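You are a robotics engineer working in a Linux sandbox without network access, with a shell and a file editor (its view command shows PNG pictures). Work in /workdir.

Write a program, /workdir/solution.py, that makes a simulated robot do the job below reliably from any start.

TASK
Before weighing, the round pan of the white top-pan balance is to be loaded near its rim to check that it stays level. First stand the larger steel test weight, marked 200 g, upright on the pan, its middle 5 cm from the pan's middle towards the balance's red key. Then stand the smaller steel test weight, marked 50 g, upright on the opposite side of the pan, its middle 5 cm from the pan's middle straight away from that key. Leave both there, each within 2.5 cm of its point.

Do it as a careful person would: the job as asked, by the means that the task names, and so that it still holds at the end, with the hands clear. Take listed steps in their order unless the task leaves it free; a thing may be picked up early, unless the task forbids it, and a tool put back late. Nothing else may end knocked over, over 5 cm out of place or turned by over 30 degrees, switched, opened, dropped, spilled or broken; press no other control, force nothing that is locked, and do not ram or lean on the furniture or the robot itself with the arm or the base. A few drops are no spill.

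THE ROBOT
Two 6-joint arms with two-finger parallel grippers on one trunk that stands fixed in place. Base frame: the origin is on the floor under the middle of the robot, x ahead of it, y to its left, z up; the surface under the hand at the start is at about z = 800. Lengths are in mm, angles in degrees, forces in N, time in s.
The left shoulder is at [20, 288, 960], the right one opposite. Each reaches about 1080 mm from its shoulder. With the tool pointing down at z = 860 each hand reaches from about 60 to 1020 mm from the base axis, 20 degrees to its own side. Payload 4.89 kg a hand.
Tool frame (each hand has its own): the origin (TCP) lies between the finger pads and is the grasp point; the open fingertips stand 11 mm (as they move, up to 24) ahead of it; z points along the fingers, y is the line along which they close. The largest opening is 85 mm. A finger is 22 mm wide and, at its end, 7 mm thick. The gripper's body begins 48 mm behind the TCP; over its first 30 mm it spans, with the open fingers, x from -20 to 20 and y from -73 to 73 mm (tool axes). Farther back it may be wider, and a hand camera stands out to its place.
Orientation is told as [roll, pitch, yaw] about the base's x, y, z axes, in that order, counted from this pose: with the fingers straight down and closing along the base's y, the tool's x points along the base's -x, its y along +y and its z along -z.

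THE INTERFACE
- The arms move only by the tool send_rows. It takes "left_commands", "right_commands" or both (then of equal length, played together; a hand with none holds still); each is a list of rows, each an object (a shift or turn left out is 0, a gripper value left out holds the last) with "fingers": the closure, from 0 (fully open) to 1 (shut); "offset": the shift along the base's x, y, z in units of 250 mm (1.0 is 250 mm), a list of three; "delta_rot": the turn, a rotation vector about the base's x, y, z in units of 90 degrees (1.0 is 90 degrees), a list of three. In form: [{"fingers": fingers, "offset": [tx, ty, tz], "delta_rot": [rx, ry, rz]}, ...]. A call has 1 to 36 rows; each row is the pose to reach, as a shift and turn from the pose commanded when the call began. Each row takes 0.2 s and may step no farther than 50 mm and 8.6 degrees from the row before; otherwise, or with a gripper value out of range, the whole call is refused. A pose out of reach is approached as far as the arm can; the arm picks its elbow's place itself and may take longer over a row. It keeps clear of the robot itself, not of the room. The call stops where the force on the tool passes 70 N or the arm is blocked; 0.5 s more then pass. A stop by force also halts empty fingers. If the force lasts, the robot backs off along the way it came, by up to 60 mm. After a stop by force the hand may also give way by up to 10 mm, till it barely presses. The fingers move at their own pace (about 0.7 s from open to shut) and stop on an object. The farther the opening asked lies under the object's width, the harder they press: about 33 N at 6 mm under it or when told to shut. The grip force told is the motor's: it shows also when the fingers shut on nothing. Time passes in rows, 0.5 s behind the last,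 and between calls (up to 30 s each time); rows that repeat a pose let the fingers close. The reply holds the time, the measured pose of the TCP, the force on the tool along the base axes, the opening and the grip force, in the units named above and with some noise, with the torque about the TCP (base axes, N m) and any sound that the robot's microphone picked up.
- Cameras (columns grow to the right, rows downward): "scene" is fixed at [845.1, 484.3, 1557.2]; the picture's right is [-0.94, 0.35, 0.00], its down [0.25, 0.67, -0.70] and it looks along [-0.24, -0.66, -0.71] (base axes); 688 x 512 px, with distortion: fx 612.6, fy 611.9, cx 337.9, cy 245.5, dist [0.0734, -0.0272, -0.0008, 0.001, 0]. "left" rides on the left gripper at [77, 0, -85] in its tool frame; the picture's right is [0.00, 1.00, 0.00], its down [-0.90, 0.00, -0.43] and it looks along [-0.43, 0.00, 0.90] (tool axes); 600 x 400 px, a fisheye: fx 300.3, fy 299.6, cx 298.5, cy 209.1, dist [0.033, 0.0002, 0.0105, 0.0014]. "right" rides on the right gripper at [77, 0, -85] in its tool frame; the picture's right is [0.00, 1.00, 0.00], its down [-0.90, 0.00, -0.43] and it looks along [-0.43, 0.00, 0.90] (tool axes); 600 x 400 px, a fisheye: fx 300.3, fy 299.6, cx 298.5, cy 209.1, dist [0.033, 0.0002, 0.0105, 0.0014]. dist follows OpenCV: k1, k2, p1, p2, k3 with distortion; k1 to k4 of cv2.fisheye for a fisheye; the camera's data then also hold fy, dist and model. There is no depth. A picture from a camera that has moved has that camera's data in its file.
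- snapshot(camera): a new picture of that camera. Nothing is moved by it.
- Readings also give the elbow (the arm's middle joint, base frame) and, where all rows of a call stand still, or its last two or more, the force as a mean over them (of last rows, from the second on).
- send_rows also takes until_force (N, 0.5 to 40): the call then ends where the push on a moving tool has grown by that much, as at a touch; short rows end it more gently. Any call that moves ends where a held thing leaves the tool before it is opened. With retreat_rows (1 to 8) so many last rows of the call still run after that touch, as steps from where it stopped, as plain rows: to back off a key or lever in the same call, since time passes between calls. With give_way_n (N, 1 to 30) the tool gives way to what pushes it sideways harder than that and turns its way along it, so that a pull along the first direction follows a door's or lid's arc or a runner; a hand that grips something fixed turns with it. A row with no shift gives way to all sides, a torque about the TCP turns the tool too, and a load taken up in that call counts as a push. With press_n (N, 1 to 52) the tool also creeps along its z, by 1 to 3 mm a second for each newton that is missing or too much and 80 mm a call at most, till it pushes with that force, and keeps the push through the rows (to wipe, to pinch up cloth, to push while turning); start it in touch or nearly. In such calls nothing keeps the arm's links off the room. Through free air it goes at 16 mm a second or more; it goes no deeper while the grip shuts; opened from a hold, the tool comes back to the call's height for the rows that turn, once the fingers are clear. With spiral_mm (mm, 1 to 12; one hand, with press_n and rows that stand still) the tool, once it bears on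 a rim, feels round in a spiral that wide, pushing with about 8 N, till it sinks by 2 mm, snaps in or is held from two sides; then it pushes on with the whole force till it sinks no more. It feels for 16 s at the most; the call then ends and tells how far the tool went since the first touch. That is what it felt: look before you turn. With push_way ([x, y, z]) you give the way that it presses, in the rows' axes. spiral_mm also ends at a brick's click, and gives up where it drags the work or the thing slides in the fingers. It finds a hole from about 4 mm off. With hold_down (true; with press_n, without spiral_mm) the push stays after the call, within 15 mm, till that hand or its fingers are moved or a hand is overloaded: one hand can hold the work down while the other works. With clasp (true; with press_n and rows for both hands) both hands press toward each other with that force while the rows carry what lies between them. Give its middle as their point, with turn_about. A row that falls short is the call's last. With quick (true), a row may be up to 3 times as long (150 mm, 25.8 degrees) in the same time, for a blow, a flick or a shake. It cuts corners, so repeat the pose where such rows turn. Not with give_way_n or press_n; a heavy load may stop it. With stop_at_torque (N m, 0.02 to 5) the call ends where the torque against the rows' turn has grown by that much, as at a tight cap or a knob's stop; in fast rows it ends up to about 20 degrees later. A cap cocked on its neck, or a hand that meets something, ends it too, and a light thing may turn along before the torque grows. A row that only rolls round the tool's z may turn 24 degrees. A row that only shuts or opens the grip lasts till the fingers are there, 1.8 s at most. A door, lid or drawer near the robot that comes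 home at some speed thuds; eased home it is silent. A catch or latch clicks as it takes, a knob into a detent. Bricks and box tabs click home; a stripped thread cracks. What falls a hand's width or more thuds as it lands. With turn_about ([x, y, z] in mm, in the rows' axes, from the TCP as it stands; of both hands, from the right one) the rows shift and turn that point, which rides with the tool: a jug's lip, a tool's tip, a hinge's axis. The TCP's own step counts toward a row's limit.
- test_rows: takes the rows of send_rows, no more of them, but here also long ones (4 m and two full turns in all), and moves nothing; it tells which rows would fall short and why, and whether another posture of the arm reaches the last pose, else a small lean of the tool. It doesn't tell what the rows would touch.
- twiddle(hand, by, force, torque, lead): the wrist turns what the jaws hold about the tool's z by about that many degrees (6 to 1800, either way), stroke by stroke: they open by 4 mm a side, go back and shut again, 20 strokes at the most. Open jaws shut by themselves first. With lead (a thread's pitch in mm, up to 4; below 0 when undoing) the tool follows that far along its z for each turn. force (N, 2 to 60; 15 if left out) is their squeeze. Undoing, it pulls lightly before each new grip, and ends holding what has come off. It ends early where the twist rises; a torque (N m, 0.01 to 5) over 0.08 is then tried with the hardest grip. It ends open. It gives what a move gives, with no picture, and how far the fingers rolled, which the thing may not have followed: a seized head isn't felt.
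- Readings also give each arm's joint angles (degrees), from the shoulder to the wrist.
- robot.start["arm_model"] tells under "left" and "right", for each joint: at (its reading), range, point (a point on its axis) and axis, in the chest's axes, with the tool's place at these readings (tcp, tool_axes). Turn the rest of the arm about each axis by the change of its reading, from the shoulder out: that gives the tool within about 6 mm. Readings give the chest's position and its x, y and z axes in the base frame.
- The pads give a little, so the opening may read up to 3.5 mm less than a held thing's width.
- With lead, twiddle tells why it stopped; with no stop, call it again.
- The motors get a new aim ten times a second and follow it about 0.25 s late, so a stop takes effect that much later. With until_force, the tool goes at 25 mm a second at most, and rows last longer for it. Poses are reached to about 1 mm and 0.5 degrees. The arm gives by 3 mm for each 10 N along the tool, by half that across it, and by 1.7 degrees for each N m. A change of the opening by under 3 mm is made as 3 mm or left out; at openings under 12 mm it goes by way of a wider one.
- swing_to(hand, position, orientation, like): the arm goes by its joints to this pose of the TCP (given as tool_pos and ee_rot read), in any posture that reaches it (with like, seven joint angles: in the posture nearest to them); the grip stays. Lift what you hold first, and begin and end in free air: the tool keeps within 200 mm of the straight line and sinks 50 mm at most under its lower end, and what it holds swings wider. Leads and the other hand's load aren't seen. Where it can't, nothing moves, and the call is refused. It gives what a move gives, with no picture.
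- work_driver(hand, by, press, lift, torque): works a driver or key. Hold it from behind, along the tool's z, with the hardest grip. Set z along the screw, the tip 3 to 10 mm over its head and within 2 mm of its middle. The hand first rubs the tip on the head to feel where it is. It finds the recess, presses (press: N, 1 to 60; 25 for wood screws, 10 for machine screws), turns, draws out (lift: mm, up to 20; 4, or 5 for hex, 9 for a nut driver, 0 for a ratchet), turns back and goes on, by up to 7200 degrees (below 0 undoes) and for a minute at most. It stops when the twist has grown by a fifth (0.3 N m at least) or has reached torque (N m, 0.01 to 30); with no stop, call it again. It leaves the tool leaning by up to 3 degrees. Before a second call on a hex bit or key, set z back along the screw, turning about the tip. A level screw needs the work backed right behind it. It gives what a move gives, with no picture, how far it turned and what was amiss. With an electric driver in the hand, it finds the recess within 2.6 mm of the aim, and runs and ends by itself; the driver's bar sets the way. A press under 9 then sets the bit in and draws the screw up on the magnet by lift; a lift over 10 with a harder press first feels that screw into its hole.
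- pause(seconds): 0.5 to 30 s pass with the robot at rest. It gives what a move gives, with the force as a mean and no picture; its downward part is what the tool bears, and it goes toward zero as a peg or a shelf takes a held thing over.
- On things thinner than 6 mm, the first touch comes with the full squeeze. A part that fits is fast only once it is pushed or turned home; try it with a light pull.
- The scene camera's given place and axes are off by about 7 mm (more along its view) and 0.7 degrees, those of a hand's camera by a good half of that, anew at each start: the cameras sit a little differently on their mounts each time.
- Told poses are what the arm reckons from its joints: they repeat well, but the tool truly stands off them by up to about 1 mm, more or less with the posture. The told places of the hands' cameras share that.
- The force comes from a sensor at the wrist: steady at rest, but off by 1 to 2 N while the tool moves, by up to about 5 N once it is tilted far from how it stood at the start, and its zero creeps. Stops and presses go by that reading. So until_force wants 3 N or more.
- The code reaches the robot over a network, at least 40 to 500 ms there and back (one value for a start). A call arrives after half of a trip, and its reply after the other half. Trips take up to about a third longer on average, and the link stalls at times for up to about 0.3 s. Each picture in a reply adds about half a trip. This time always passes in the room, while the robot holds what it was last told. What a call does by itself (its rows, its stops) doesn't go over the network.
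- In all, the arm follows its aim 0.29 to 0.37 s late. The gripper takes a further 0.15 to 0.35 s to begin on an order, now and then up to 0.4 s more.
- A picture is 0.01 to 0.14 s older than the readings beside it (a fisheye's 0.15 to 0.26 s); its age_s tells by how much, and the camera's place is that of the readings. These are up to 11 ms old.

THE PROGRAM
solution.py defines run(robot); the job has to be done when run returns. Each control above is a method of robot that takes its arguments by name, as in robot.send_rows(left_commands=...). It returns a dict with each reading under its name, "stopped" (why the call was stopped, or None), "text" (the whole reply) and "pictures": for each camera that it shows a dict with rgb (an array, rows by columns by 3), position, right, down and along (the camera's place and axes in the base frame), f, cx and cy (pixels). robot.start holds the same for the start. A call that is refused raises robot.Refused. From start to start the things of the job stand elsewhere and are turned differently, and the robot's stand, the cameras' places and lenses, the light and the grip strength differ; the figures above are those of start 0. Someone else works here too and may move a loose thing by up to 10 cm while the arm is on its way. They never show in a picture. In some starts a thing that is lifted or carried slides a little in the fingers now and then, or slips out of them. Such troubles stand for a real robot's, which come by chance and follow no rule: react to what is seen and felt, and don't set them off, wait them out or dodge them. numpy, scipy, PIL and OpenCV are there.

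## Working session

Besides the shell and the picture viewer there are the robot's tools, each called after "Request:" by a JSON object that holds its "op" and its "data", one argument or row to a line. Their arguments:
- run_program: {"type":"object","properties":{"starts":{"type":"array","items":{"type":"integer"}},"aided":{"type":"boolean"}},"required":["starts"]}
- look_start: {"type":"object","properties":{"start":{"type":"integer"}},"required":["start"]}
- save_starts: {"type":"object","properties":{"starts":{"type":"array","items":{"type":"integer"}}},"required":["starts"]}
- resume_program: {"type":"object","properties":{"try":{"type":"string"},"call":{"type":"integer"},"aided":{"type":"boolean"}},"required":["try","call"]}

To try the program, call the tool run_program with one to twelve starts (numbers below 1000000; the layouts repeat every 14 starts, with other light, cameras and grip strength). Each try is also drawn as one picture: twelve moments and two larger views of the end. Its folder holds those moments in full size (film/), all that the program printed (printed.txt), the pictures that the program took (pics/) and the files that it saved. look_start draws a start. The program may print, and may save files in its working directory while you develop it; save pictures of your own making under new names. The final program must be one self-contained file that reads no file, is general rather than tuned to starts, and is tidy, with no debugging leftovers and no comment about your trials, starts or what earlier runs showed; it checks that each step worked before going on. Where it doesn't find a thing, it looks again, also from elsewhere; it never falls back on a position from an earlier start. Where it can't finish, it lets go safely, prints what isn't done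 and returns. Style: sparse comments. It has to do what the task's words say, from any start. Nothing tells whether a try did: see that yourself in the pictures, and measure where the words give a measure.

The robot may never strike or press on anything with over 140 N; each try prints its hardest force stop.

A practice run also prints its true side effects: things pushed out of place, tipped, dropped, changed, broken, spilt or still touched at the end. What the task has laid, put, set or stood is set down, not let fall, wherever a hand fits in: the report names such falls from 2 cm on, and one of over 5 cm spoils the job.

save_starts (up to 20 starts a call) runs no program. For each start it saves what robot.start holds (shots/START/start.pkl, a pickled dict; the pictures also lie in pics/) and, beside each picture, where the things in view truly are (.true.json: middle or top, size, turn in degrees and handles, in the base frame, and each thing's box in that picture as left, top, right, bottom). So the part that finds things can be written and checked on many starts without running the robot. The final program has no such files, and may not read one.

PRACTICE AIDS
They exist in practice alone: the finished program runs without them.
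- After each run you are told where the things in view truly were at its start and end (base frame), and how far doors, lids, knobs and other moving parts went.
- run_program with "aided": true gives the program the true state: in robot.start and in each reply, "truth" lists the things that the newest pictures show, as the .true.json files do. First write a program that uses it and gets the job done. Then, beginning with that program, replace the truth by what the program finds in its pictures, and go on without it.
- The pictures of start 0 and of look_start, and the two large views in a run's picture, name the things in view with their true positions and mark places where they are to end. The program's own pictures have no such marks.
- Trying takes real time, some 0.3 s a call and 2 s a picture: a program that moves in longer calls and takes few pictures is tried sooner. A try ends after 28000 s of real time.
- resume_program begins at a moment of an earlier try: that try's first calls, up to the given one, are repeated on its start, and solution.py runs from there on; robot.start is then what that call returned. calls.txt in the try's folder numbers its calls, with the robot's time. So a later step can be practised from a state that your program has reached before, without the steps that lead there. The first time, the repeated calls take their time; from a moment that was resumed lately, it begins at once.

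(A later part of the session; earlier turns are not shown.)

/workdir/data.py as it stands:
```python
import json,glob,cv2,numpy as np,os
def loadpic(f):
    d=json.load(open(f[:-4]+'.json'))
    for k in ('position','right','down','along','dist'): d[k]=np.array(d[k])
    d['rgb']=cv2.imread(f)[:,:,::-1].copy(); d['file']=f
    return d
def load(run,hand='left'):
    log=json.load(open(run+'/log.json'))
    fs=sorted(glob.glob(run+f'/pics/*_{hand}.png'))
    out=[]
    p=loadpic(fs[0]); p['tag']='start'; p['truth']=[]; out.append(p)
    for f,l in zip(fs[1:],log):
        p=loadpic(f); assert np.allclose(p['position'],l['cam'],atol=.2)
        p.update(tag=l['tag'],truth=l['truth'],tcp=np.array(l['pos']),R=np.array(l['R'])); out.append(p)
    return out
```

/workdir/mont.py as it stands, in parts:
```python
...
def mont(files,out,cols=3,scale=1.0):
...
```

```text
truly, at the start (base frame, mm): test weight middle [563.0, 6.0, 822.0], turned -168.0 degrees; top pan balance pan top [820.0, 50.0, 872.0], turned -90.0 degrees; test weight middle [453.0, -58.0, 814.0], turned -3.0 degrees; tag printer print key middle [740.0, 335.0, 890.0], slid to -0.0 (shut 0.0, open 3.0); tag printer power key middle [740.0, 410.0, 890.0], slid to -0.0 (shut 0.0, open 3.0); tag printer lid middle [835.0, 370.0, 921.0], turned to -0.0 degrees (shut 0.0, open 100.0); pellet press pump lever middle [721.0, 565.0, 1009.0], turned to -0.0 degrees (shut 0.0, open 28.0); mortar middle [610.0, 220.0, 832.0], turned -90.0 degrees; sample bottle cap middle [635.0, -90.0, 897.0], turned -90.0 degrees; pestle middle [553.0, 380.0, 817.0], turned -82.0 degrees; tag printer middle [773.0, 370.0, 848.0], turned -90.0 degrees; acidity meter electrode holder middle [804.0, -333.0, 1052.0], slid to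 0.1 (shut 0.0, open 110.0); glass beaker middle [645.0, -270.0, 836.0], turned -90.0 degrees; glass beaker middle [645.0, -180.0, 836.0], turned -90.0 degrees; top pan balance power key middle [661.0, 115.0, 839.0], slid to -0.0 (shut 0.0, open 3.0); sample bottle middle [635.0, -90.0, 851.0], turned -90.0 degrees
truly, at the end (base frame, mm): test weight middle [607.0, 93.0, 815.0], turned -66.0 degrees; top pan balance pan top [820.0, 50.0, 872.0], turned -90.0 degrees; test weight middle [866.0, 32.0, 886.0], turned 2.0 degrees; top pan balance power key middle [661.0, 115.0, 839.0], slid to -0.0 (shut 0.0, open 3.0); top pan balance tare key middle [661.0, 50.0, 839.0], slid to -0.0 (shut 0.0, open 3.0); sample bottle cap middle [635.0, -90.0, 897.0], turned -90.0 degrees; mortar middle [610.0, 220.0, 832.0], turned -90.0 degrees; top pan balance cal key middle [661.0, -15.0, 839.0], slid to -0.0 (shut 0.0, open 3.0); sample bottle middle [635.0, -90.0, 851.0], turned -90.0 degrees; top pan balance middle [780.0, 50.0, 836.0], turned -90.0 degrees; tag printer print key middle [740.0, 335.0, 890.0], slid to -0.0 (shut 0.0, open 3.0); glass beaker middle [645.0, -180.0, 836.0], turned -90.0 degrees; pestle middle [553.0, 380.0, 817.0], turned -82.0 degrees; acidity meter power key middle [742.0, -160.0, 842.0], slid to -0.0 (shut 0.0, open 3.0); tag printer power key middle [740.0, 410.0, 890.0], slid to -0.0 (shut 0.0, open 3.0); tag printer lid middle [835.0, 370.0, 921.0], turned to -0.0 degrees (shut 0.0, open 100.0)
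truly, parts that move: tag printer print key slides from 0 (shut) to 3 (open) mm: -0 at the start, -0 to -0 on the way, -0 at the end; tag printer power key slides from 0 (shut) to 3 (open) mm: -0 at the start, -0 to -0 on the way, -0 at the end; tag printer lid turns from 0 (shut) to 100 (open) degrees: -0 at the start, -0 to -0 on the way, -0 at the end; pellet press pump lever turns from 0 (shut) to 28 (open) degrees: -0 at the start, -0 to -0 on the way, -0 at the end; acidity meter electrode holder slides from 0 (shut) to 110 (open) mm: 0.1 at the start, 0.1 to 0.1 on the way, 0.1 at the end; top pan balance power key slides from 0 (shut) to 3 (open) mm: -0 at the start, -0 to -0 on the way, -0 at the end; top pan balance tare key slides from 0 (shut) to 3 (open) mm: -0 at the start, -0 to -0 on the way, -0 at the end; pellet press top wheel turns from 0 (shut) to 360 (open) degrees: 0 at the start, 0 to 0 on the way, 0 at the end

start 5: the program ran to its end; ended at 124 s after 96 calls; force stops 0; side effects: none; picture: runs/004_start5/film.png
truly, at the start (base frame, mm): test weight middle [452.0, -105.0, 822.0], turned -60.0 degrees; top pan balance pan top [870.0, 50.0, 872.0], turned -90.0 degrees; test weight middle [582.0, -91.0, 814.0], turned 4.0 degrees; acidity meter electrode holder middle [854.0, -333.0, 1052.0], slid to 0.1 (shut 0.0, open 110.0); glass beaker middle [695.0, -270.0, 836.0], turned -90.0 degrees; glass beaker middle [695.0, -360.0, 836.0], turned -90.0 degrees; mortar middle [660.0, 220.0, 832.0], turned -90.0 degrees; sample bottle cap middle [685.0, -90.0, 897.0], turned -90.0 degrees; tag printer print key middle [790.0, 335.0, 890.0], slid to -0.0 (shut 0.0, open 3.0); glass beaker middle [695.0, -180.0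, 836.0], turned -90.0 degrees; top pan balance power key middle [711.0, 115.0, 839.0], slid to -0.0 (shut 0.0, open 3.0); acidity meter cal key middle [792.0, -240.0, 842.0], slid to -0.0 (shut 0.0, open 3.0); glass beaker middle [710.0, -450.0, 847.0], turned -90.0 degrees; acidity meter read key middle [792.0, -200.0, 842.0], slid to -0.0 (shut 0.0, open 3.0); tag printer power key middle [790.0, 410.0, 890.0], slid to -0.0 (shut 0.0, open 3.0); sample bottle middle [685.0, -90.0, 851.0], turned -90.0 degrees
truly, at the end (base frame, mm): test weight middle [824.0, 69.0, 894.0], turned -55.0 degrees; top pan balance pan top [870.0, 50.0, 872.0], turned -90.0 degrees; test weight middle [917.0, 31.0, 886.0], turned 10.0 degrees; top pan balance power key middle [711.0, 115.0, 839.0], slid to -0.0 (shut 0.0, open 3.0); top pan balance tare key middle [711.0, 50.0, 839.0], slid to -0.0 (shut 0.0, open 3.0); sample bottle cap middle [685.0, -90.0, 897.0], turned -90.0 degrees; mortar middle [660.0, 220.0, 832.0], turned -90.0 degrees; top pan balance cal key middle [711.0, -15.0, 839.0], slid to -0.0 (shut 0.0, open 3.0); sample bottle middle [685.0, -90.0, 851.0], turned -90.0 degrees; top pan balance middle [830.0, 50.0, 836.0], turned -90.0 degrees; tag printer print key middle [790.0, 335.0, 890.0], slid to -0.0 (shut 0.0, open 3.0); glass beaker middle [695.0, -180.0, 836.0], turned -90.0 degrees; pestle middle [603.0, 380.0, 817.0], turned -82.0 degrees; acidity meter power key middle [792.0, -160.0, 842.0], slid to -0.0 (shut 0.0, open 3.0); tag printer power key middle [790.0, 410.0, 890.0], slid to -0.0 (shut 0.0, open 3.0); tag printer lid middle [885.0, 370.0, 921.0], turned to -0.0 degrees (shut 0.0, open 100.0)
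truly, parts that move: acidity meter electrode holder slides from 0 (shut) to 110 (open) mm: 0.1 at the start, 0.1 to 0.1 on the way, 0.1 at the end; tag printer print key slides from 0 (shut) to 3 (open) mm: -0 at the start, -0 to -0 on the way, -0 at the end; top pan balance power key slides from 0 (shut) to 3 (open) mm: -0 at the start, -0 to -0 on the way, -0 at the end; acidity meter cal key slides from 0 (shut) to 3 (open) mm: -0 at the start, -0 to -0 on the way, -0 at the end; acidity meter read key slides from 0 (shut) to 3 (open) mm: -0 at the start, -0 to -0 on the way, -0 at the end; tag printer power key slides from 0 (shut) to 3 (open) mm: -0 at the start, -0 to -0 on the way, -0 at the end; top pan balance tare key slides from 0 (shut) to 3 (open) mm: -0 at the start, -0 to -0 on the way, -0 at the end; tag printer lid turns from 0 (shut) to 100 (open) degrees: -0 at the start, -0 to -0 on the way, -0 at the end

start 7: the program ran to its end; ended at 128 s after 96 calls; force stops 0; side effects: weight tipped; picture: runs/004_start7/film.png
truly, at the start (base frame, mm): test weight middle [454.0, -143.0, 822.0], turned -114.0 degrees; top pan balance pan top [870.0, 0.0, 872.0], turned -90.0 degrees; test weight middle [627.0, -278.0, 814.0], turned 105.0 degrees; mortar middle [660.0, 170.0, 832.0], turned -90.0 degrees; glass beaker middle [695.0, -320.0, 836.0], turned -90.0 degrees; glass beaker middle [695.0, -410.0, 836.0], turned -90.0 degrees; top pan balance power key middle [711.0, 65.0, 839.0], slid to -0.0 (shut 0.0, open 3.0); sample bottle cap middle [685.0, -140.0, 897.0], turned -90.0 degrees; glass beaker middle [695.0, -230.0, 836.0], turned -90.0 degrees; acidity meter electrode holder middle [854.0, -383.0, 1052.0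], slid to 0.1 (shut 0.0, open 110.0); top pan balance tare key middle [711.0, 0.0, 839.0], slid to -0.0 (shut 0.0, open 3.0); glass beaker middle [710.0, -500.0, 847.0], turned -90.0 degrees; sample bottle middle [685.0, -140.0, 851.0], turned -90.0 degrees; acidity meter cal key middle [792.0, -290.0, 842.0], slid to -0.0 (shut 0.0, open 3.0); top pan balance cal key middle [711.0, -65.0, 839.0], slid to -0.0 (shut 0.0, open 3.0); acidity meter read key middle [792.0, -250.0, 842.0], slid to -0.0 (shut 0.0, open 3.0)
truly, at the end (base frame, mm): test weight middle [824.0, 20.0, 894.0], turned -109.0 degrees; top pan balance pan top [870.0, 0.0, 872.0], turned -90.0 degrees; test weight middle [653.0, -82.0, 810.0], turned 107.0 degrees; top pan balance power key middle [711.0, 65.0, 839.0], slid to -0.0 (shut 0.0, open 3.0); top pan balance tare key middle [711.0, 0.0, 839.0], slid to -0.0 (shut 0.0, open 3.0); sample bottle cap middle [685.0, -140.0, 897.0], turned -90.0 degrees; mortar middle [660.0, 170.0, 832.0], turned -90.0 degrees; top pan balance cal key middle [711.0, -65.0, 839.0], slid to -0.0 (shut 0.0, open 3.0); sample bottle middle [685.0, -140.0, 851.0], turned -90.0 degrees; top pan balance middle [830.0, 0.0, 836.0], turned -90.0 degrees; tag printer print key middle [790.0, 285.0, 890.0], slid to -0.0 (shut 0.0, open 3.0); glass beaker middle [695.0, -230.0, 836.0], turned -90.0 degrees; pestle middle [603.0, 330.0, 817.0], turned -82.0 degrees; acidity meter power key middle [792.0, -210.0, 842.0], slid to -0.0 (shut 0.0, open 3.0); tag printer power key middle [790.0, 360.0, 890.0], slid to -0.0 (shut 0.0, open 3.0); tag printer lid middle [885.0, 320.0, 921.0], turned to -0.0 degrees (shut 0.0, open 100.0)
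truly, parts that move: top pan balance power key slides from 0 (shut) to 3 (open) mm: -0 at the start, -0 to -0 on the way, -0 at the end; acidity meter electrode holder slides from 0 (shut) to 110 (open) mm: 0.1 at the start, 0.1 to 0.1 on the way, 0.1 at the end; top pan balance tare key slides from 0 (shut) to 3 (open) mm: -0 at the start, -0 to -0 on the way, -0 at the end; acidity meter cal key slides from 0 (shut) to 3 (open) mm: -0 at the start, -0 to -0 on the way, -0 at the end; top pan balance cal key slides from 0 (shut) to 3 (open) mm: -0 at the start, -0 to -0 on the way, -0 at the end; acidity meter read key slides from 0 (shut) to 3 (open) mm: -0 at the start, -0 to -0 on the way, -0 at the end; tag printer print key slides from 0 (shut) to 3 (open) mm: -0 at the start, -0 to -0 on the way, -0 at the end; tag printer power key slides from 0 (shut) to 3 (open) mm: -0 at the start, -0 to -0 on the way, -0 at the end

start 8: the program ran to its end; ended at 126 s after 96 calls; force stops 0; side effects: none; picture: runs/004_start8/film.png
truly, at the start (base frame, mm): test weight middle [485.0, 6.0, 822.0], turned 119.0 degrees; top pan balance pan top [820.0, 0.0, 872.0], turned -90.0 degrees; test weight middle [515.0, -172.0, 814.0], turned 148.0 degrees; sample bottle cap middle [635.0, -140.0, 897.0], turned -90.0 degrees; mortar middle [610.0, 170.0, 832.0], turned -90.0 degrees; acidity meter electrode holder middle [804.0, -383.0, 1052.0], slid to 0.1 (shut 0.0, open 110.0); top pan balance power key middle [661.0, 65.0, 839.0], slid to -0.0 (shut 0.0, open 3.0); glass beaker middle [645.0, -320.0, 836.0], turned -90.0 degrees; glass beaker middle [645.0, -230.0, 836.0], turned -90.0 degrees; tag printer print key middle [740.0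, 285.0, 890.0], slid to -0.0 (shut 0.0, open 3.0); sample bottle middle [635.0, -140.0, 851.0], turned -90.0 degrees; top pan balance tare key middle [661.0, 0.0, 839.0], slid to -0.0 (shut 0.0, open 3.0); pestle middle [553.0, 330.0, 817.0], turned -82.0 degrees; glass beaker middle [645.0, -410.0, 836.0], turned -90.0 degrees; acidity meter cal key middle [742.0, -290.0, 842.0], slid to -0.0 (shut 0.0, open 3.0); acidity meter read key middle [742.0, -250.0, 842.0], slid to -0.0 (shut 0.0, open 3.0)
truly, at the end (base frame, mm): test weight middle [773.0, 21.0, 894.0], turned 124.0 degrees; top pan balance pan top [820.0, 0.0, 872.0], turned -90.0 degrees; test weight middle [866.0, -17.0, 886.0], turned 153.0 degrees; top pan balance power key middle [661.0, 65.0, 839.0], slid to -0.0 (shut 0.0, open 3.0); top pan balance tare key middle [661.0, 0.0, 839.0], slid to -0.0 (shut 0.0, open 3.0); sample bottle cap middle [635.0, -140.0, 897.0], turned -90.0 degrees; mortar middle [610.0, 170.0, 832.0], turned -90.0 degrees; top pan balance cal key middle [661.0, -65.0, 839.0], slid to -0.0 (shut 0.0, open 3.0); sample bottle middle [635.0, -140.0, 851.0], turned -90.0 degrees; top pan balance middle [780.0, 0.0, 836.0], turned -90.0 degrees; tag printer print key middle [740.0, 285.0, 890.0], slid to -0.0 (shut 0.0, open 3.0); glass beaker middle [645.0, -230.0, 836.0], turned -90.0 degrees; pestle middle [553.0, 330.0, 817.0], turned -82.0 degrees; acidity meter power key middle [742.0, -210.0, 842.0], slid to -0.0 (shut 0.0, open 3.0); tag printer power key middle [740.0, 360.0, 890.0], slid to -0.0 (shut 0.0, open 3.0); tag printer lid middle [835.0, 320.0, 921.0], turned to -0.0 degrees (shut 0.0, open 100.0)
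truly, parts that move: acidity meter electrode holder slides from 0 (shut) to 110 (open) mm: 0.1 at the start, 0.1 to 0.1 on the way, 0.1 at the end; top pan balance power key slides from 0 (shut) to 3 (open) mm: -0 at the start, -0 to -0 on the way, -0 at the end; tag printer print key slides from 0 (shut) to 3 (open) mm: -0 at the start, -0 to -0 on the way, -0 at the end; top pan balance tare key slides from 0 (shut) to 3 (open) mm: -0 at the start, -0 to -0 on the way, -0 at the end; acidity meter cal key slides from 0 (shut) to 3 (open) mm: -0 at the start, -0 to -0 on the way, -0 at the end; acidity meter read key slides from 0 (shut) to 3 (open) mm: -0 at the start, -0 to -0 on the way, -0 at the end; tag printer power key slides from 0 (shut) to 3 (open) mm: -0 at the start, -0 to -0 on the way, -0 at the end; top pan balance cal key slides from 0 (shut) to 3 (open) mm: -0 at the start, -0 to -0 on the way, -0 at the end

start 9: the program ran to its end; ended at 128 s after 96 calls; force stops 0; side effects: none; picture: runs/004_start9/film.png
truly, at the start (base frame, mm): test weight middle [516.0, -36.0, 822.0], turned 94.0 degrees; top pan balance pan top [920.0, 100.0, 872.0], turned -90.0 degrees; test weight middle [669.0, 123.0, 814.0], turned 126.0 degrees; sample bottle cap middle [735.0, -40.0, 897.0], turned -90.0 degrees; glass beaker middle [745.0, -130.0, 836.0], turned -90.0 degrees; glass beaker middle [745.0, -220.0, 836.0], turned -90.0 degrees; pestle middle [653.0, 430.0, 817.0], turned -82.0 degrees; mortar middle [710.0, 270.0, 832.0], turned -90.0 degrees; sample bottle middle [735.0, -40.0, 851.0], turned -90.0 degrees; tag printer print key middle [840.0, 385.0, 890.0], slid to -0.0 (shut 0.0, open 3.0); glass beaker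 middle [745.0, -310.0, 836.0], turned -90.0 degrees; tag printer power key middle [840.0, 460.0, 890.0], slid to -0.0 (shut 0.0, open 3.0); pellet press pump lever middle [821.0, 615.0, 1009.0], turned to -0.0 degrees (shut 0.0, open 28.0); top pan balance power key middle [761.0, 165.0, 839.0], slid to -0.0 (shut 0.0, open 3.0); acidity meter electrode holder middle [904.0, -283.0, 1052.0], slid to 0.1 (shut 0.0, open 110.0); top pan balance cal key middle [761.0, 35.0, 839.0], slid to -0.0 (shut 0.0, open 3.0)
truly, at the end (base frame, mm): test weight middle [847.0, 117.0, 894.0], turned 103.0 degrees; top pan balance pan top [920.0, 100.0, 872.0], turned -90.0 degrees; test weight middle [895.0, 68.0, 886.0], turned 121.0 degrees; top pan balance power key middle [761.0, 165.0, 839.0], slid to -0.0 (shut 0.0, open 3.0); top pan balance tare key middle [761.0, 100.0, 839.0], slid to -0.0 (shut 0.0, open 3.0); sample bottle cap middle [735.0, -40.0, 897.0], turned -90.0 degrees; mortar middle [710.0, 270.0, 832.0], turned -90.0 degrees; top pan balance cal key middle [761.0, 35.0, 839.0], slid to -0.0 (shut 0.0, open 3.0); sample bottle middle [735.0, -40.0, 851.0], turned -90.0 degrees; top pan balance middle [880.0, 100.0, 836.0], turned -90.0 degrees; tag printer print key middle [840.0, 385.0, 890.0], slid to -0.0 (shut 0.0, open 3.0); glass beaker middle [745.0, -130.0, 836.0], turned -90.0 degrees; pestle middle [653.0, 430.0, 817.0], turned -82.0 degrees; acidity meter power key middle [842.0, -110.0, 842.0], slid to -0.0 (shut 0.0, open 3.0); tag printer power key middle [840.0, 460.0, 890.0], slid to -0.0 (shut 0.0, open 3.0); tag printer lid middle [934.0, 420.0, 921.0], turned to -0.0 degrees (shut 0.0, open 100.0)
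truly, parts that move: tag printer print key slides from 0 (shut) to 3 (open) mm: -0 at the start, -0 to -0 on the way, -0 at the end; tag printer power key slides from 0 (shut) to 3 (open) mm: -0 at the start, -0 to -0 on the way, -0 at the end; pellet press pump lever turns from 0 (shut) to 28 (open) degrees: -0 at the start, -0 to -0 on the way, -0 at the end; top pan balance power key slides from 0 (shut) to 3 (open) mm: -0 at the start, -0 to -0 on the way, -0 at the end; acidity meter electrode holder slides from 0 (shut) to 110 (open) mm: 0.1 at the start, 0.1 to 0.1 on the way, 0.1 at the end; top pan balance cal key slides from 0 (shut) to 3 (open) mm: -0 at the start, -0 to -0 on the way, -0 at the end; tag printer lid turns from 0 (shut) to 100 (open) degrees: -0 at the start, -0 to -0 on the way, -0 at the end; top pan balance tare key slides from 0 (shut) to 3 (open) mm: -0 at the start, -0 to -0 on the way, -0 at the end

start 10: the program ran to its end; ended at 162 s after 96 calls; force stops 0; side effects: none; picture: runs/004_start10/film.png
truly, at the start (base frame, mm): test weight middle [559.0, -173.0, 822.0], turned -5.0 degrees; top pan balance pan top [920.0, 50.0, 872.0], turned -90.0 degrees; test weight middle [463.0, -311.0, 814.0], turned -94.0 degrees; glass beaker middle [745.0, -270.0, 836.0], turned -90.0 degrees; glass beaker middle [745.0, -360.0, 836.0], turned -90.0 degrees; acidity meter electrode holder middle [904.0, -333.0, 1052.0], slid to 0.1 (shut 0.0, open 110.0); sample bottle cap middle [735.0, -90.0, 897.0], turned -90.0 degrees; glass beaker middle [745.0, -180.0, 836.0], turned -90.0 degrees; glass beaker middle [760.0, -450.0, 847.0], turned -90.0 degrees; acidity meter cal key middle [842.0, -240.0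, 842.0], slid to -0.0 (shut 0.0, open 3.0); top pan balance power key middle [761.0, 115.0, 839.0], slid to -0.0 (shut 0.0, open 3.0); top pan balance tare key middle [761.0, 50.0, 839.0], slid to -0.0 (shut 0.0, open 3.0); sample bottle middle [735.0, -90.0, 851.0], turned -90.0 degrees; mortar middle [710.0, 220.0, 832.0], turned -90.0 degrees; acidity meter read key middle [842.0, -200.0, 842.0], slid to -0.0 (shut 0.0, open 3.0); hotplate stirrer heat dial middle [765.0, -545.0, 860.0], turned to 0.0 degrees (shut 0.0, open 240.0)
truly, at the end (base frame, mm): test weight middle [874.0, 69.0, 894.0], turned -3.0 degrees; top pan balance pan top [920.0, 50.0, 872.0], turned -90.0 degrees; test weight middle [474.0, -236.0, 814.0], turned -95.0 degrees; top pan balance power key middle [761.0, 115.0, 839.0], slid to -0.0 (shut 0.0, open 3.0); top pan balance tare key middle [761.0, 50.0, 839.0], slid to -0.0 (shut 0.0, open 3.0); sample bottle cap middle [735.0, -90.0, 897.0], turned -90.0 degrees; mortar middle [710.0, 220.0, 832.0], turned -90.0 degrees; top pan balance cal key middle [761.0, -15.0, 839.0], slid to -0.0 (shut 0.0, open 3.0); sample bottle middle [735.0, -90.0, 851.0], turned -90.0 degrees; top pan balance middle [880.0, 50.0, 836.0], turned -90.0 degrees; tag printer print key middle [840.0, 335.0, 890.0], slid to -0.0 (shut 0.0, open 3.0); glass beaker middle [745.0, -180.0, 836.0], turned -90.0 degrees; pestle middle [653.0, 380.0, 817.0], turned -82.0 degrees; acidity meter power key middle [842.0, -160.0, 842.0], slid to -0.0 (shut 0.0, open 3.0); tag printer power key middle [840.0, 410.0, 890.0], slid to -0.0 (shut 0.0, open 3.0); tag printer lid middle [935.0, 370.0, 921.0], turned to -0.0 degrees (shut 0.0, open 100.0)
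truly, parts that move: acidity meter electrode holder slides from 0 (shut) to 110 (open) mm: 0.1 at the start, 0.1 to 0.1 on the way, 0.1 at the end; acidity meter cal key slides from 0 (shut) to 3 (open) mm: -0 at the start, -0 to -0 on the way, -0 at the end; top pan balance power key slides from 0 (shut) to 3 (open) mm: -0 at the start, -0 to -0 on the way, -0 at the end; top pan balance tare key slides from 0 (shut) to 3 (open) mm: -0 at the start, -0 to -0 on the way, -0 at the end; acidity meter read key slides from 0 (shut) to 3 (open) mm: -0 at the start, -0 to -0 on the way, -0 at the end; hotplate stirrer heat dial turns from 0 (shut) to 240 (open) degrees: 0 at the start, 0 to 0 on the way, 0 at the end; top pan balance cal key slides from 0 (shut) to 3 (open) mm: -0 at the start, -0 to -0 on the way, -0 at the end; tag printer print key slides from 0 (shut) to 3 (open) mm: -0 at the start, -0 to -0 on the way, -0 at the end

start 11: the program ran to its end; ended at 127 s after 96 calls; force stops 0; side effects: none; picture: runs/004_start11/film.png
truly, at the start (base frame, mm): test weight middle [444.0, -88.0, 822.0], turned -58.0 degrees; top pan balance pan top [870.0, 50.0, 872.0], turned -90.0 degrees; test weight middle [550.0, -171.0, 814.0], turned 83.0 degrees; mortar middle [660.0, 220.0, 832.0], turned -90.0 degrees; tag printer print key middle [790.0, 335.0, 890.0], slid to -0.0 (shut 0.0, open 3.0); top pan balance power key middle [711.0, 115.0, 839.0], slid to -0.0 (shut 0.0, open 3.0); sample bottle cap middle [685.0, -90.0, 897.0], turned -90.0 degrees; tag printer power key middle [790.0, 410.0, 890.0], slid to -0.0 (shut 0.0, open 3.0); pestle middle [603.0, 380.0, 817.0], turned -82.0 degrees; top pan balance tare key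 middle [711.0, 50.0, 839.0], slid to -0.0 (shut 0.0, open 3.0); tag printer lid middle [885.0, 370.0, 921.0], turned to -0.0 degrees (shut 0.0, open 100.0); glass beaker middle [695.0, -270.0, 836.0], turned -90.0 degrees; glass beaker middle [695.0, -180.0, 836.0], turned -90.0 degrees; acidity meter electrode holder middle [854.0, -333.0, 1052.0], slid to 0.1 (shut 0.0, open 110.0); sample bottle middle [685.0, -90.0, 851.0], turned -90.0 degrees; glass beaker middle [695.0, -360.0, 836.0], turned -90.0 degrees
truly, at the end (base frame, mm): test weight middle [824.0, 69.0, 894.0], turned -53.0 degrees; top pan balance pan top [870.0, 50.0, 872.0], turned -90.0 degrees; test weight middle [917.0, 31.0, 886.0], turned 88.0 degrees; top pan balance power key middle [711.0, 115.0, 839.0], slid to -0.0 (shut 0.0, open 3.0); top pan balance tare key middle [711.0, 50.0, 839.0], slid to -0.0 (shut 0.0, open 3.0); sample bottle cap middle [685.0, -90.0, 897.0], turned -90.0 degrees; mortar middle [660.0, 220.0, 832.0], turned -90.0 degrees; top pan balance cal key middle [711.0, -15.0, 839.0], slid to -0.0 (shut 0.0, open 3.0); sample bottle middle [685.0, -90.0, 851.0], turned -90.0 degrees; top pan balance middle [830.0, 50.0, 836.0], turned -90.0 degrees; tag printer print key middle [790.0, 335.0, 890.0], slid to -0.0 (shut 0.0, open 3.0); glass beaker middle [695.0, -180.0, 836.0], turned -90.0 degrees; pestle middle [603.0, 380.0, 817.0], turned -82.0 degrees; acidity meter power key middle [792.0, -160.0, 842.0], slid to -0.0 (shut 0.0, open 3.0); tag printer power key middle [790.0, 410.0, 890.0], slid to -0.0 (shut 0.0, open 3.0); tag printer lid middle [885.0, 370.0, 921.0], turned to -0.0 degrees (shut 0.0, open 100.0)
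truly, parts that move: tag printer print key slides from 0 (shut) to 3 (open) mm: -0 at the start, -0 to -0 on the way, -0 at the end; top pan balance power key slides from 0 (shut) to 3 (open) mm: -0 at the start, -0 to -0 on the way, -0 at the end; tag printer power key slides from 0 (shut) to 3 (open) mm: -0 at the start, -0 to -0 on the way, -0 at the end; top pan balance tare key slides from 0 (shut) to 3 (open) mm: -0 at the start, -0 to -0 on the way, -0 at the end; tag printer lid turns from 0 (shut) to 100 (open) degrees: -0 at the start, -0 to -0 on the way, -0 at the end; acidity meter electrode holder slides from 0 (shut) to 110 (open) mm: 0.1 at the start, 0.1 to 0.1 on the way, 0.1 at the end; pellet press pump lever turns from 0 (shut) to 28 (open) degrees: -0 at the start, -0 to -0 on the way, -0 at the end; top pan balance cal key slides from 0 (shut) to 3 (open) mm: -0 at the start, -0 to -0 on the way, -0 at the end

start 12: the program ran to its end; ended at 145 s after 96 calls; force stops 0; side effects: weight tipped; picture: runs/004_start12/film.png
truly, at the start (base frame, mm): test weight middle [458.0, -92.0, 822.0], turned -101.0 degrees; top pan balance pan top [820.0, 100.0, 872.0], turned -90.0 degrees; test weight middle [354.0, -35.0, 814.0], turned -65.0 degrees; acidity meter electrode holder middle [804.0, -283.0, 1052.0], slid to 0.1 (shut 0.0, open 110.0); sample bottle cap middle [635.0, -40.0, 897.0], turned -90.0 degrees; glass beaker middle [645.0, -220.0, 836.0], turned -90.0 degrees; glass beaker middle [645.0, -130.0, 836.0], turned -90.0 degrees; acidity meter cal key middle [742.0, -190.0, 842.0], slid to -0.0 (shut 0.0, open 3.0); acidity meter read key middle [742.0, -150.0, 842.0], slid to -0.0 (shut 0.0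, open 3.0); sample bottle middle [635.0, -40.0, 851.0], turned -90.0 degrees; glass beaker middle [645.0, -310.0, 836.0], turned -90.0 degrees; acidity meter power key middle [742.0, -110.0, 842.0], slid to -0.0 (shut 0.0, open 3.0); mortar middle [610.0, 270.0, 832.0], turned -90.0 degrees; glass beaker middle [660.0, -400.0, 847.0], turned -90.0 degrees; acidity meter middle [800.0, -210.0, 947.0], turned -90.0 degrees; top pan balance power key middle [661.0, 165.0, 839.0], slid to -0.0 (shut 0.0, open 3.0)
truly, at the end (base frame, mm): test weight middle [773.0, 120.0, 894.0], turned -99.0 degrees; top pan balance pan top [820.0, 100.0, 872.0], turned -90.0 degrees; test weight middle [434.0, 149.0, 810.0], turned 71.0 degrees; top pan balance power key middle [661.0, 165.0, 839.0], slid to -0.0 (shut 0.0, open 3.0); top pan balance tare key middle [661.0, 100.0, 839.0], slid to -0.0 (shut 0.0, open 3.0); sample bottle cap middle [635.0, -40.0, 897.0], turned -90.0 degrees; mortar middle [610.0, 270.0, 832.0], turned -90.0 degrees; top pan balance cal key middle [661.0, 35.0, 839.0], slid to -0.0 (shut 0.0, open 3.0); sample bottle middle [635.0, -40.0, 851.0], turned -90.0 degrees; top pan balance middle [780.0, 100.0, 836.0], turned -90.0 degrees; tag printer print key middle [740.0, 385.0, 890.0], slid to -0.0 (shut 0.0, open 3.0); glass beaker middle [645.0, -130.0, 836.0], turned -90.0 degrees; pestle middle [553.0, 430.0, 817.0], turned -82.0 degrees; acidity meter power key middle [742.0, -110.0, 842.0], slid to -0.0 (shut 0.0, open 3.0); tag printer power key middle [740.0, 460.0, 890.0], slid to -0.0 (shut 0.0, open 3.0); tag printer lid middle [835.0, 420.0, 921.0], turned to -0.0 degrees (shut 0.0, open 100.0)
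truly, parts that move: acidity meter electrode holder slides from 0 (shut) to 110 (open) mm: 0.1 at the start, 0.1 to 0.1 on the way, 0.1 at the end; acidity meter cal key slides from 0 (shut) to 3 (open) mm: -0 at the start, -0 to -0 on the way, -0 at the end; acidity meter read key slides from 0 (shut) to 3 (open) mm: -0 at the start, -0 to -0 on the way, -0 at the end; acidity meter power key slides from 0 (shut) to 3 (open) mm: -0 at the start, -0 to -0 on the way, -0 at the end; top pan balance power key slides from 0 (shut) to 3 (open) mm: -0 at the start, -0 to -0 on the way, -0 at the end; top pan balance tare key slides from 0 (shut) to 3 (open) mm: -0 at the start, -0 to -0 on the way, -0 at the end; tag printer print key slides from 0 (shut) to 3 (open) mm: -0 at the start, -0 to -0 on the way, -0 at the end; top pan balance cal key slides from 0 (shut) to 3 (open) mm: -0 at the start, -0 to -0 on the way, -0 at the end

start 13: the program ran to its end; ended at 125 s after 96 calls; force stops 0; side effects: none; picture: runs/004_start13/film.png
truly, at the start (base frame, mm): test weight middle [412.0, 25.0, 822.0], turned 100.0 degrees; top pan balance pan top [870.0, 50.0, 872.0], turned -90.0 degrees; test weight middle [473.0, -183.0, 814.0], turned -2.0 degrees; mortar middle [660.0, 220.0, 832.0], turned -90.0 degrees; top pan balance power key middle [711.0, 115.0, 839.0], slid to -0.0 (shut 0.0, open 3.0); pestle middle [603.0, 380.0, 817.0], turned -82.0 degrees; tag printer print key middle [790.0, 335.0, 890.0], slid to -0.0 (shut 0.0, open 3.0); sample bottle cap middle [685.0, -90.0, 897.0], turned -90.0 degrees; glass beaker middle [695.0, -270.0, 836.0], turned -90.0 degrees; top pan balance tare key middle [711.0, 50.0, 839.0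], slid to -0.0 (shut 0.0, open 3.0); acidity meter electrode holder middle [854.0, -333.0, 1052.0], slid to 0.1 (shut 0.0, open 110.0); glass beaker middle [695.0, -360.0, 836.0], turned -90.0 degrees; glass beaker middle [695.0, -180.0, 836.0], turned -90.0 degrees; tag printer power key middle [790.0, 410.0, 890.0], slid to -0.0 (shut 0.0, open 3.0); sample bottle middle [685.0, -90.0, 851.0], turned -90.0 degrees; top pan balance cal key middle [711.0, -15.0, 839.0], slid to -0.0 (shut 0.0, open 3.0)
truly, at the end (base frame, mm): test weight middle [824.0, 68.0, 894.0], turned 105.0 degrees; top pan balance pan top [870.0, 50.0, 872.0], turned -90.0 degrees; test weight middle [916.0, 31.0, 886.0], turned 2.0 degrees; top pan balance power key middle [711.0, 115.0, 839.0], slid to -0.0 (shut 0.0, open 3.0); top pan balance tare key middle [711.0, 50.0, 839.0], slid to -0.0 (shut 0.0, open 3.0); sample bottle cap middle [685.0, -90.0, 897.0], turned -90.0 degrees; top pan balance cal key middle [711.0, -15.0, 839.0], slid to -0.0 (shut 0.0, open 3.0); mortar middle [660.0, 220.0, 832.0], turned -90.0 degrees; sample bottle middle [685.0, -90.0, 851.0], turned -90.0 degrees; top pan balance middle [830.0, 50.0, 836.0], turned -90.0 degrees; tag printer print key middle [790.0, 335.0, 890.0], slid to -0.0 (shut 0.0, open 3.0); glass beaker middle [695.0, -180.0, 836.0], turned -90.0 degrees; pestle middle [603.0, 380.0, 817.0], turned -82.0 degrees; acidity meter power key middle [792.0, -160.0, 842.0], slid to -0.0 (shut 0.0, open 3.0); tag printer power key middle [790.0, 410.0, 890.0], slid to -0.0 (shut 0.0, open 3.0); tag printer lid middle [885.0, 370.0, 921.0], turned to -0.0 degrees (shut 0.0, open 100.0)
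truly, parts that move: top pan balance power key slides from 0 (shut) to 3 (open) mm: -0 at the start, -0 to -0 on the way, -0 at the end; tag printer print key slides from 0 (shut) to 3 (open) mm: -0 at the start, -0 to -0 on the way, -0 at the end; top pan balance tare key slides from 0 (shut) to 3 (open) mm: -0 at the start, -0 to -0 on the way, -0 at the end; acidity meter electrode holder slides from 0 (shut) to 110 (open) mm: 0.1 at the start, 0.1 to 0.1 on the way, 0.1 at the end; tag printer power key slides from 0 (shut) to 3 (open) mm: -0 at the start, -0 to -0 on the way, -0 at the end; top pan balance cal key slides from 0 (shut) to 3 (open) mm: -0 at the start, -0 to -0 on the way, -0 at the end; tag printer lid turns from 0 (shut) to 100 (open) degrees: -0 at the start, -0 to -0 on the way, -0 at the end; pellet press pump lever turns from 0 (shut) to 28 (open) degrees: -0 at the start, -0 to -0 on the way, -0 at the end
```

```bash
cd /workdir; grep -c MOVED runs/004*/out.txt | tr '\n' ' '; for s in 1 4 7 10 12; do echo == $s; python3 - $s <<'E'
import sys,re
L=open(f'runs/004_start{sys.argv[1]}/out.txt').read().split('\n')
for i,l in enumerate(L):
    if 'left the' in l or 'no longer' in l or ('stopped' in l and 'changed by' not in l) or not l.endswith('[]') and l:
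        for k in L[i-2:i+2]: print(re.sub(r'\[-?\d+\.\d, \d+\.\d, -?1\d+\.\d\] -1\d+\.\d','',k).replace('.0','')[:420])
        print()
E
done; echo; grep -n " 9[0-9][0-9]\.\]" runs/004_start9/out.txt | sed -n '22,24p' | cut -c1-200
```

```text
runs/004_start1/out.txt:0 runs/004_start10/out.txt:0 runs/004_start11/out.txt:0 runs/004_start12/out.txt:0 runs/004_start13/out.txt:0 runs/004_start2/out.txt:0 runs/004_start3/out.txt:0 runs/004_start4/out.txt:0 runs/004_start5/out.txt:0 runs/004_start7/out.txt:0 runs/004_start8/out.txt:0 runs/004_start9/out.txt:0 == 1
l [365.  41. 849.] 109.9 None [364.9, 40.9, 849.1]  w 19.2 39.1 [0.3, -11, -0.65] [0.1, -02, 09] [([774, 69, 894], 0), ([372, 41, 834], 0)] []
l [365.  82. 849.] 111.5 None [365, 81.9, 849.5]  w 19.2 38.6 [-0.1, -0.88, -05] [0.13, -04, 0.11] [([774, 69, 894], 0), ([372, 82, 835], 0)] []
l [550.  82. 849.] 113.7 stopped in row 7 (left hand): the held thing left the tool; the commanded pose is now the measured one [516.2, 82.2, 848.4]  w 0 22.4 None [0.15, -05, 0.14] [([774, 69, 894], 0), ([465, 80, 814], 0)] []
l [580.  82. 924.] 115.7 None [579.7, 81.7, 924.9]  w 0 22.2 [0.13, -0.95, 0.14] [0.1, -06, 0.1] [([774, 69, 894], 0), ([465, 80, 814], 0)] []

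== 4
l [550.   6. 849.] 74.7 None [549.8, 5.4, 848.8]  w 30.3 39.7 [-0.46, -02, -1.81] [-01, -02, -01] [([556, 5, 842], 0), ([453, -58, 814], 0)] []
l [550.  82. 849.] 77 None [550.3, 82, 849.6]  w 30.3 38.5 [-0.88, -0.68, -0.12] [09, -0.12, 06] [([551, 82, 822], 0), ([453, -58, 814], 0)] []
l [580.  82. 924.] 78.7 stopped in row 5 (left hand): the held thing left the tool; the commanded pose is now the measured one [579.7, 82, 923.6]  w 0 30.8 None [02, -0.13, -01] [([608, 93, 816], 92), ([453, -58, 814], 0)] []
l [767.  69. 921.] 82.3 None [766.7, 69.4, 921]  w 0 30.6 [-0.6, -0.37, 0.44] [01, -0.14, 0] [([607, 93, 815], 90), ([453, -58, 814], 0)] []

== 7
l [ 620. -278.  849.] 100.2 None [619.9, -278.3, 849.2]  w 19.2 32.8 [-0.6, -0.61, -0.84] [08, -07, -01] [([824, 20, 894], 0), ([627, -278, 834], 1)] []
l [ 600. -278.  849.] 101.6 None [599.9, -277.2, 848.7]  w 19.2 32.9 [-0.68, -0.42, -0.38] [0.15, 03, 05] [([824, 20, 894], 0), ([607, -277, 834], 1)] []
l [600.  32. 849.] 105 stopped in row 15 (left hand): the held thing left the tool; the commanded pose is now the measured one [599.8, 31.8, 849.6]  w 0 26.8 [-0.84, -0.38, 04] [0.18, -06, 07] [([824, 20, 894], 0), ([642, -52, 810], 90)] []
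l [630.  32. 924.] 107 None [630.2, 32.2, 923.9]  w 0 26.4 [-0.81, -0.52, -0.24] [08, -0.11, 0] [([824, 20, 894], 0), ([653, -82, 810], 90)] []

== 10
l [ 456. -311.  829.] 124.8 None [455.5, -310.8, 829.5]  w 19.2 28 [1.27, 0.32, 0.99] [01, 0.22, 02] [([874, 69, 894], 0), ([463, -311, 814], 0)] []
l [ 456. -311.  849.] 127.5 None [455.7, -310.8, 848]  w 19.2 27.7 [1.26, 0.29, -0.74] [-06, 0.16, -04] [([874, 69, 894], 0), ([463, -311, 833], 0)] []
l [456.  82. 849.] 129.5 stopped in row 6 (left hand): the held thing left the tool; the commanded pose is now the measured one [457.1, -180.8, 849.1]  w 0 22.6 None [0, 0.11, 0] [([874, 69, 894], 0), ([474, -236, 814], 0)] []
l [650.  82. 849.] 133.7 None [650, 82.1, 848.8]  w 0 22.3 [0.92, 0.1, 0.58] [08, 0.13, 04] [([874, 69, 894], 0), ([474, -236, 814], 0)] []

== 12
l [347. -35. 849.] 114.3 None [346.8, -34.9, 849.2]  w 19.3 39.2 [1.19, 0.66, 0.7] [-0.16, 0.23, -0.11] [([773, 120, 894], 0), ([353, -35, 834], 0)] []
l [347. 132. 849.] 117 None [347, 131.4, 849]  w 19.3 39.7 [1.13, 0.52, 0.8] [-04, 0.23, -04] [([773, 120, 894], 0), ([354, 131, 834], 0)] []
l [550. 132. 849.] 119.1 stopped in row 8 (left hand): the held thing left the tool; the commanded pose is now the measured one [505.9, 132.6, 849]  w 0 32 None [-05, 0.28, -05] [([773, 120, 894], 0), ([434, 149, 810], 90)] []
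l [580. 132. 924.] 121.5 None [579.5, 131.8, 924.3]  w 0 32.4 [1.27, -0.13, 1.41] [02, 0.19, -03] [([773, 120, 894], 0), ([434, 149, 810], 90)] []
```

```bash
cd /workdir; cat > held.py <<'E'
import sys,re,glob,ast,numpy as np
for f in sorted(glob.glob('runs/004*/out.txt')):
    out=[]
    for l in open(f):
        m=re.search(r'(\[[^\[\]]*\]) \[[^\[\]]*\] -?[\d.]+ w ([\d.]+) ([\d.]+) .*(\[\(.*\)\])',l)
        if not m: continue
        p=np.array(eval(m[1])); w=float(m[2]); ff=float(m[3]); W=eval(m[4])
        if ff>10 and w>5:
            c=min(W,key=lambda x:np.linalg.norm(x[0]-p)); d=np.array(c[0])-p
            out.append(f'{d[0]:.0f},{d[2]:.0f}'+(f'/{c[1]}' if c[1]>1 else ''))
        elif out and out[-1]!='|': out.append('|')
    print(f[9:16],' '.join(out))
E
python3 held.py; python3 -c "
from data import *; from mont import mont
A=load('runs/004_start4');B=load('runs/004_start7');C=load('runs/004_start12')
f=lambda P,t:[p['file'] for p in P if p['tag']==t]
mont([f(A,'grip')[0],f(A,'carry')[0],f(A,'carry')[1],f(B,'grip')[1],f(B,'carry')[1],f(A,'check')[0]],'pics/m.png',3,.9)
"
```

```text
start1/ 7,-7 6,-7 6,-6 6,-8 7,-8 6,-10 6,-9 7,-10 | 7,-15 7,-15 7,-14 |
start10 7,-7 7,-7 6,-7 7,-7 6,-7 6,-7 8,-17 8,-17 | 8,-16 7,-15 |
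start11 7,-7 7,-7 7,-6 8,-7 7,-6 7,-6 7,-6 7,-7 | 8,-15 8,-15 7,-14 8,-14 7,-15 8,-15 7,-14 7,-14 8,-15 7,-15 |
start12 7,-7 6,-24 7,-24 6,-24 7,-23 6,-24 7,-24 7,-23 | 6,-15 6,-15 7,-15 |
start13 7,-6 7,-6 7,-6 7,-6 7,-6 6,-6 7,-6 6,-6 | 7,-15 6,-14 7,-14 7,-14 7,-14 7,-14 7,-14 7,-14 6,-14 6,-14 |
start2/ 7,-8 7,-7 7,-7 7,-7 7,-7 6,-8 7,-7 7,-8 | 7,-16 7,-16 6,-16 6,-16 7,-16 7,-16 7,-15 7,-15 7,-16 6,-16 |
start3/ 8,-8 7,-7 7,-7 7,-7 7,-7 7,-7 7,-7 7,-7 | 7,-15 7,-16 8,-16 8,-16 7,-15 7,-16 8,-15 7,-16 7,-16 7,-15 |
start4/ 7,-8 7,-8 6,-7 1,-28 | 7,-15 7,-15 7,-15 7,-15 6,-15 7,-15 7,-15 7,-15 7,-15 7,-15 |
start5/ 7,-8 7,-6 7,-8 7,-7 7,-7 7,-8 7,-7 7,-8 | 7,-15 8,-15 7,-15 8,-15 8,-15 8,-16 7,-15 8,-16 8,-16 7,-15 |
start7/ 7,-8 7,-7 7,-7 8,-7 7,-8 7,-7 7,-7 7,-7 | 7,-15 7,-15 7,-15 |
start8/ 7,-7 7,-7 7,-7 7,-7 6,-6 7,-6 7,-7 6,-7 | 7,-16 7,-15 7,-15 7,-15 6,-15 7,-15 7,-15 7,-15 6,-15 6,-16 |
start9/ 7,-7 7,-6 7,-6 7,-6 7,-7 | 7,-14 7,-15 7,-14 7,-14 7,-17 7,-18 7,-17 |
```

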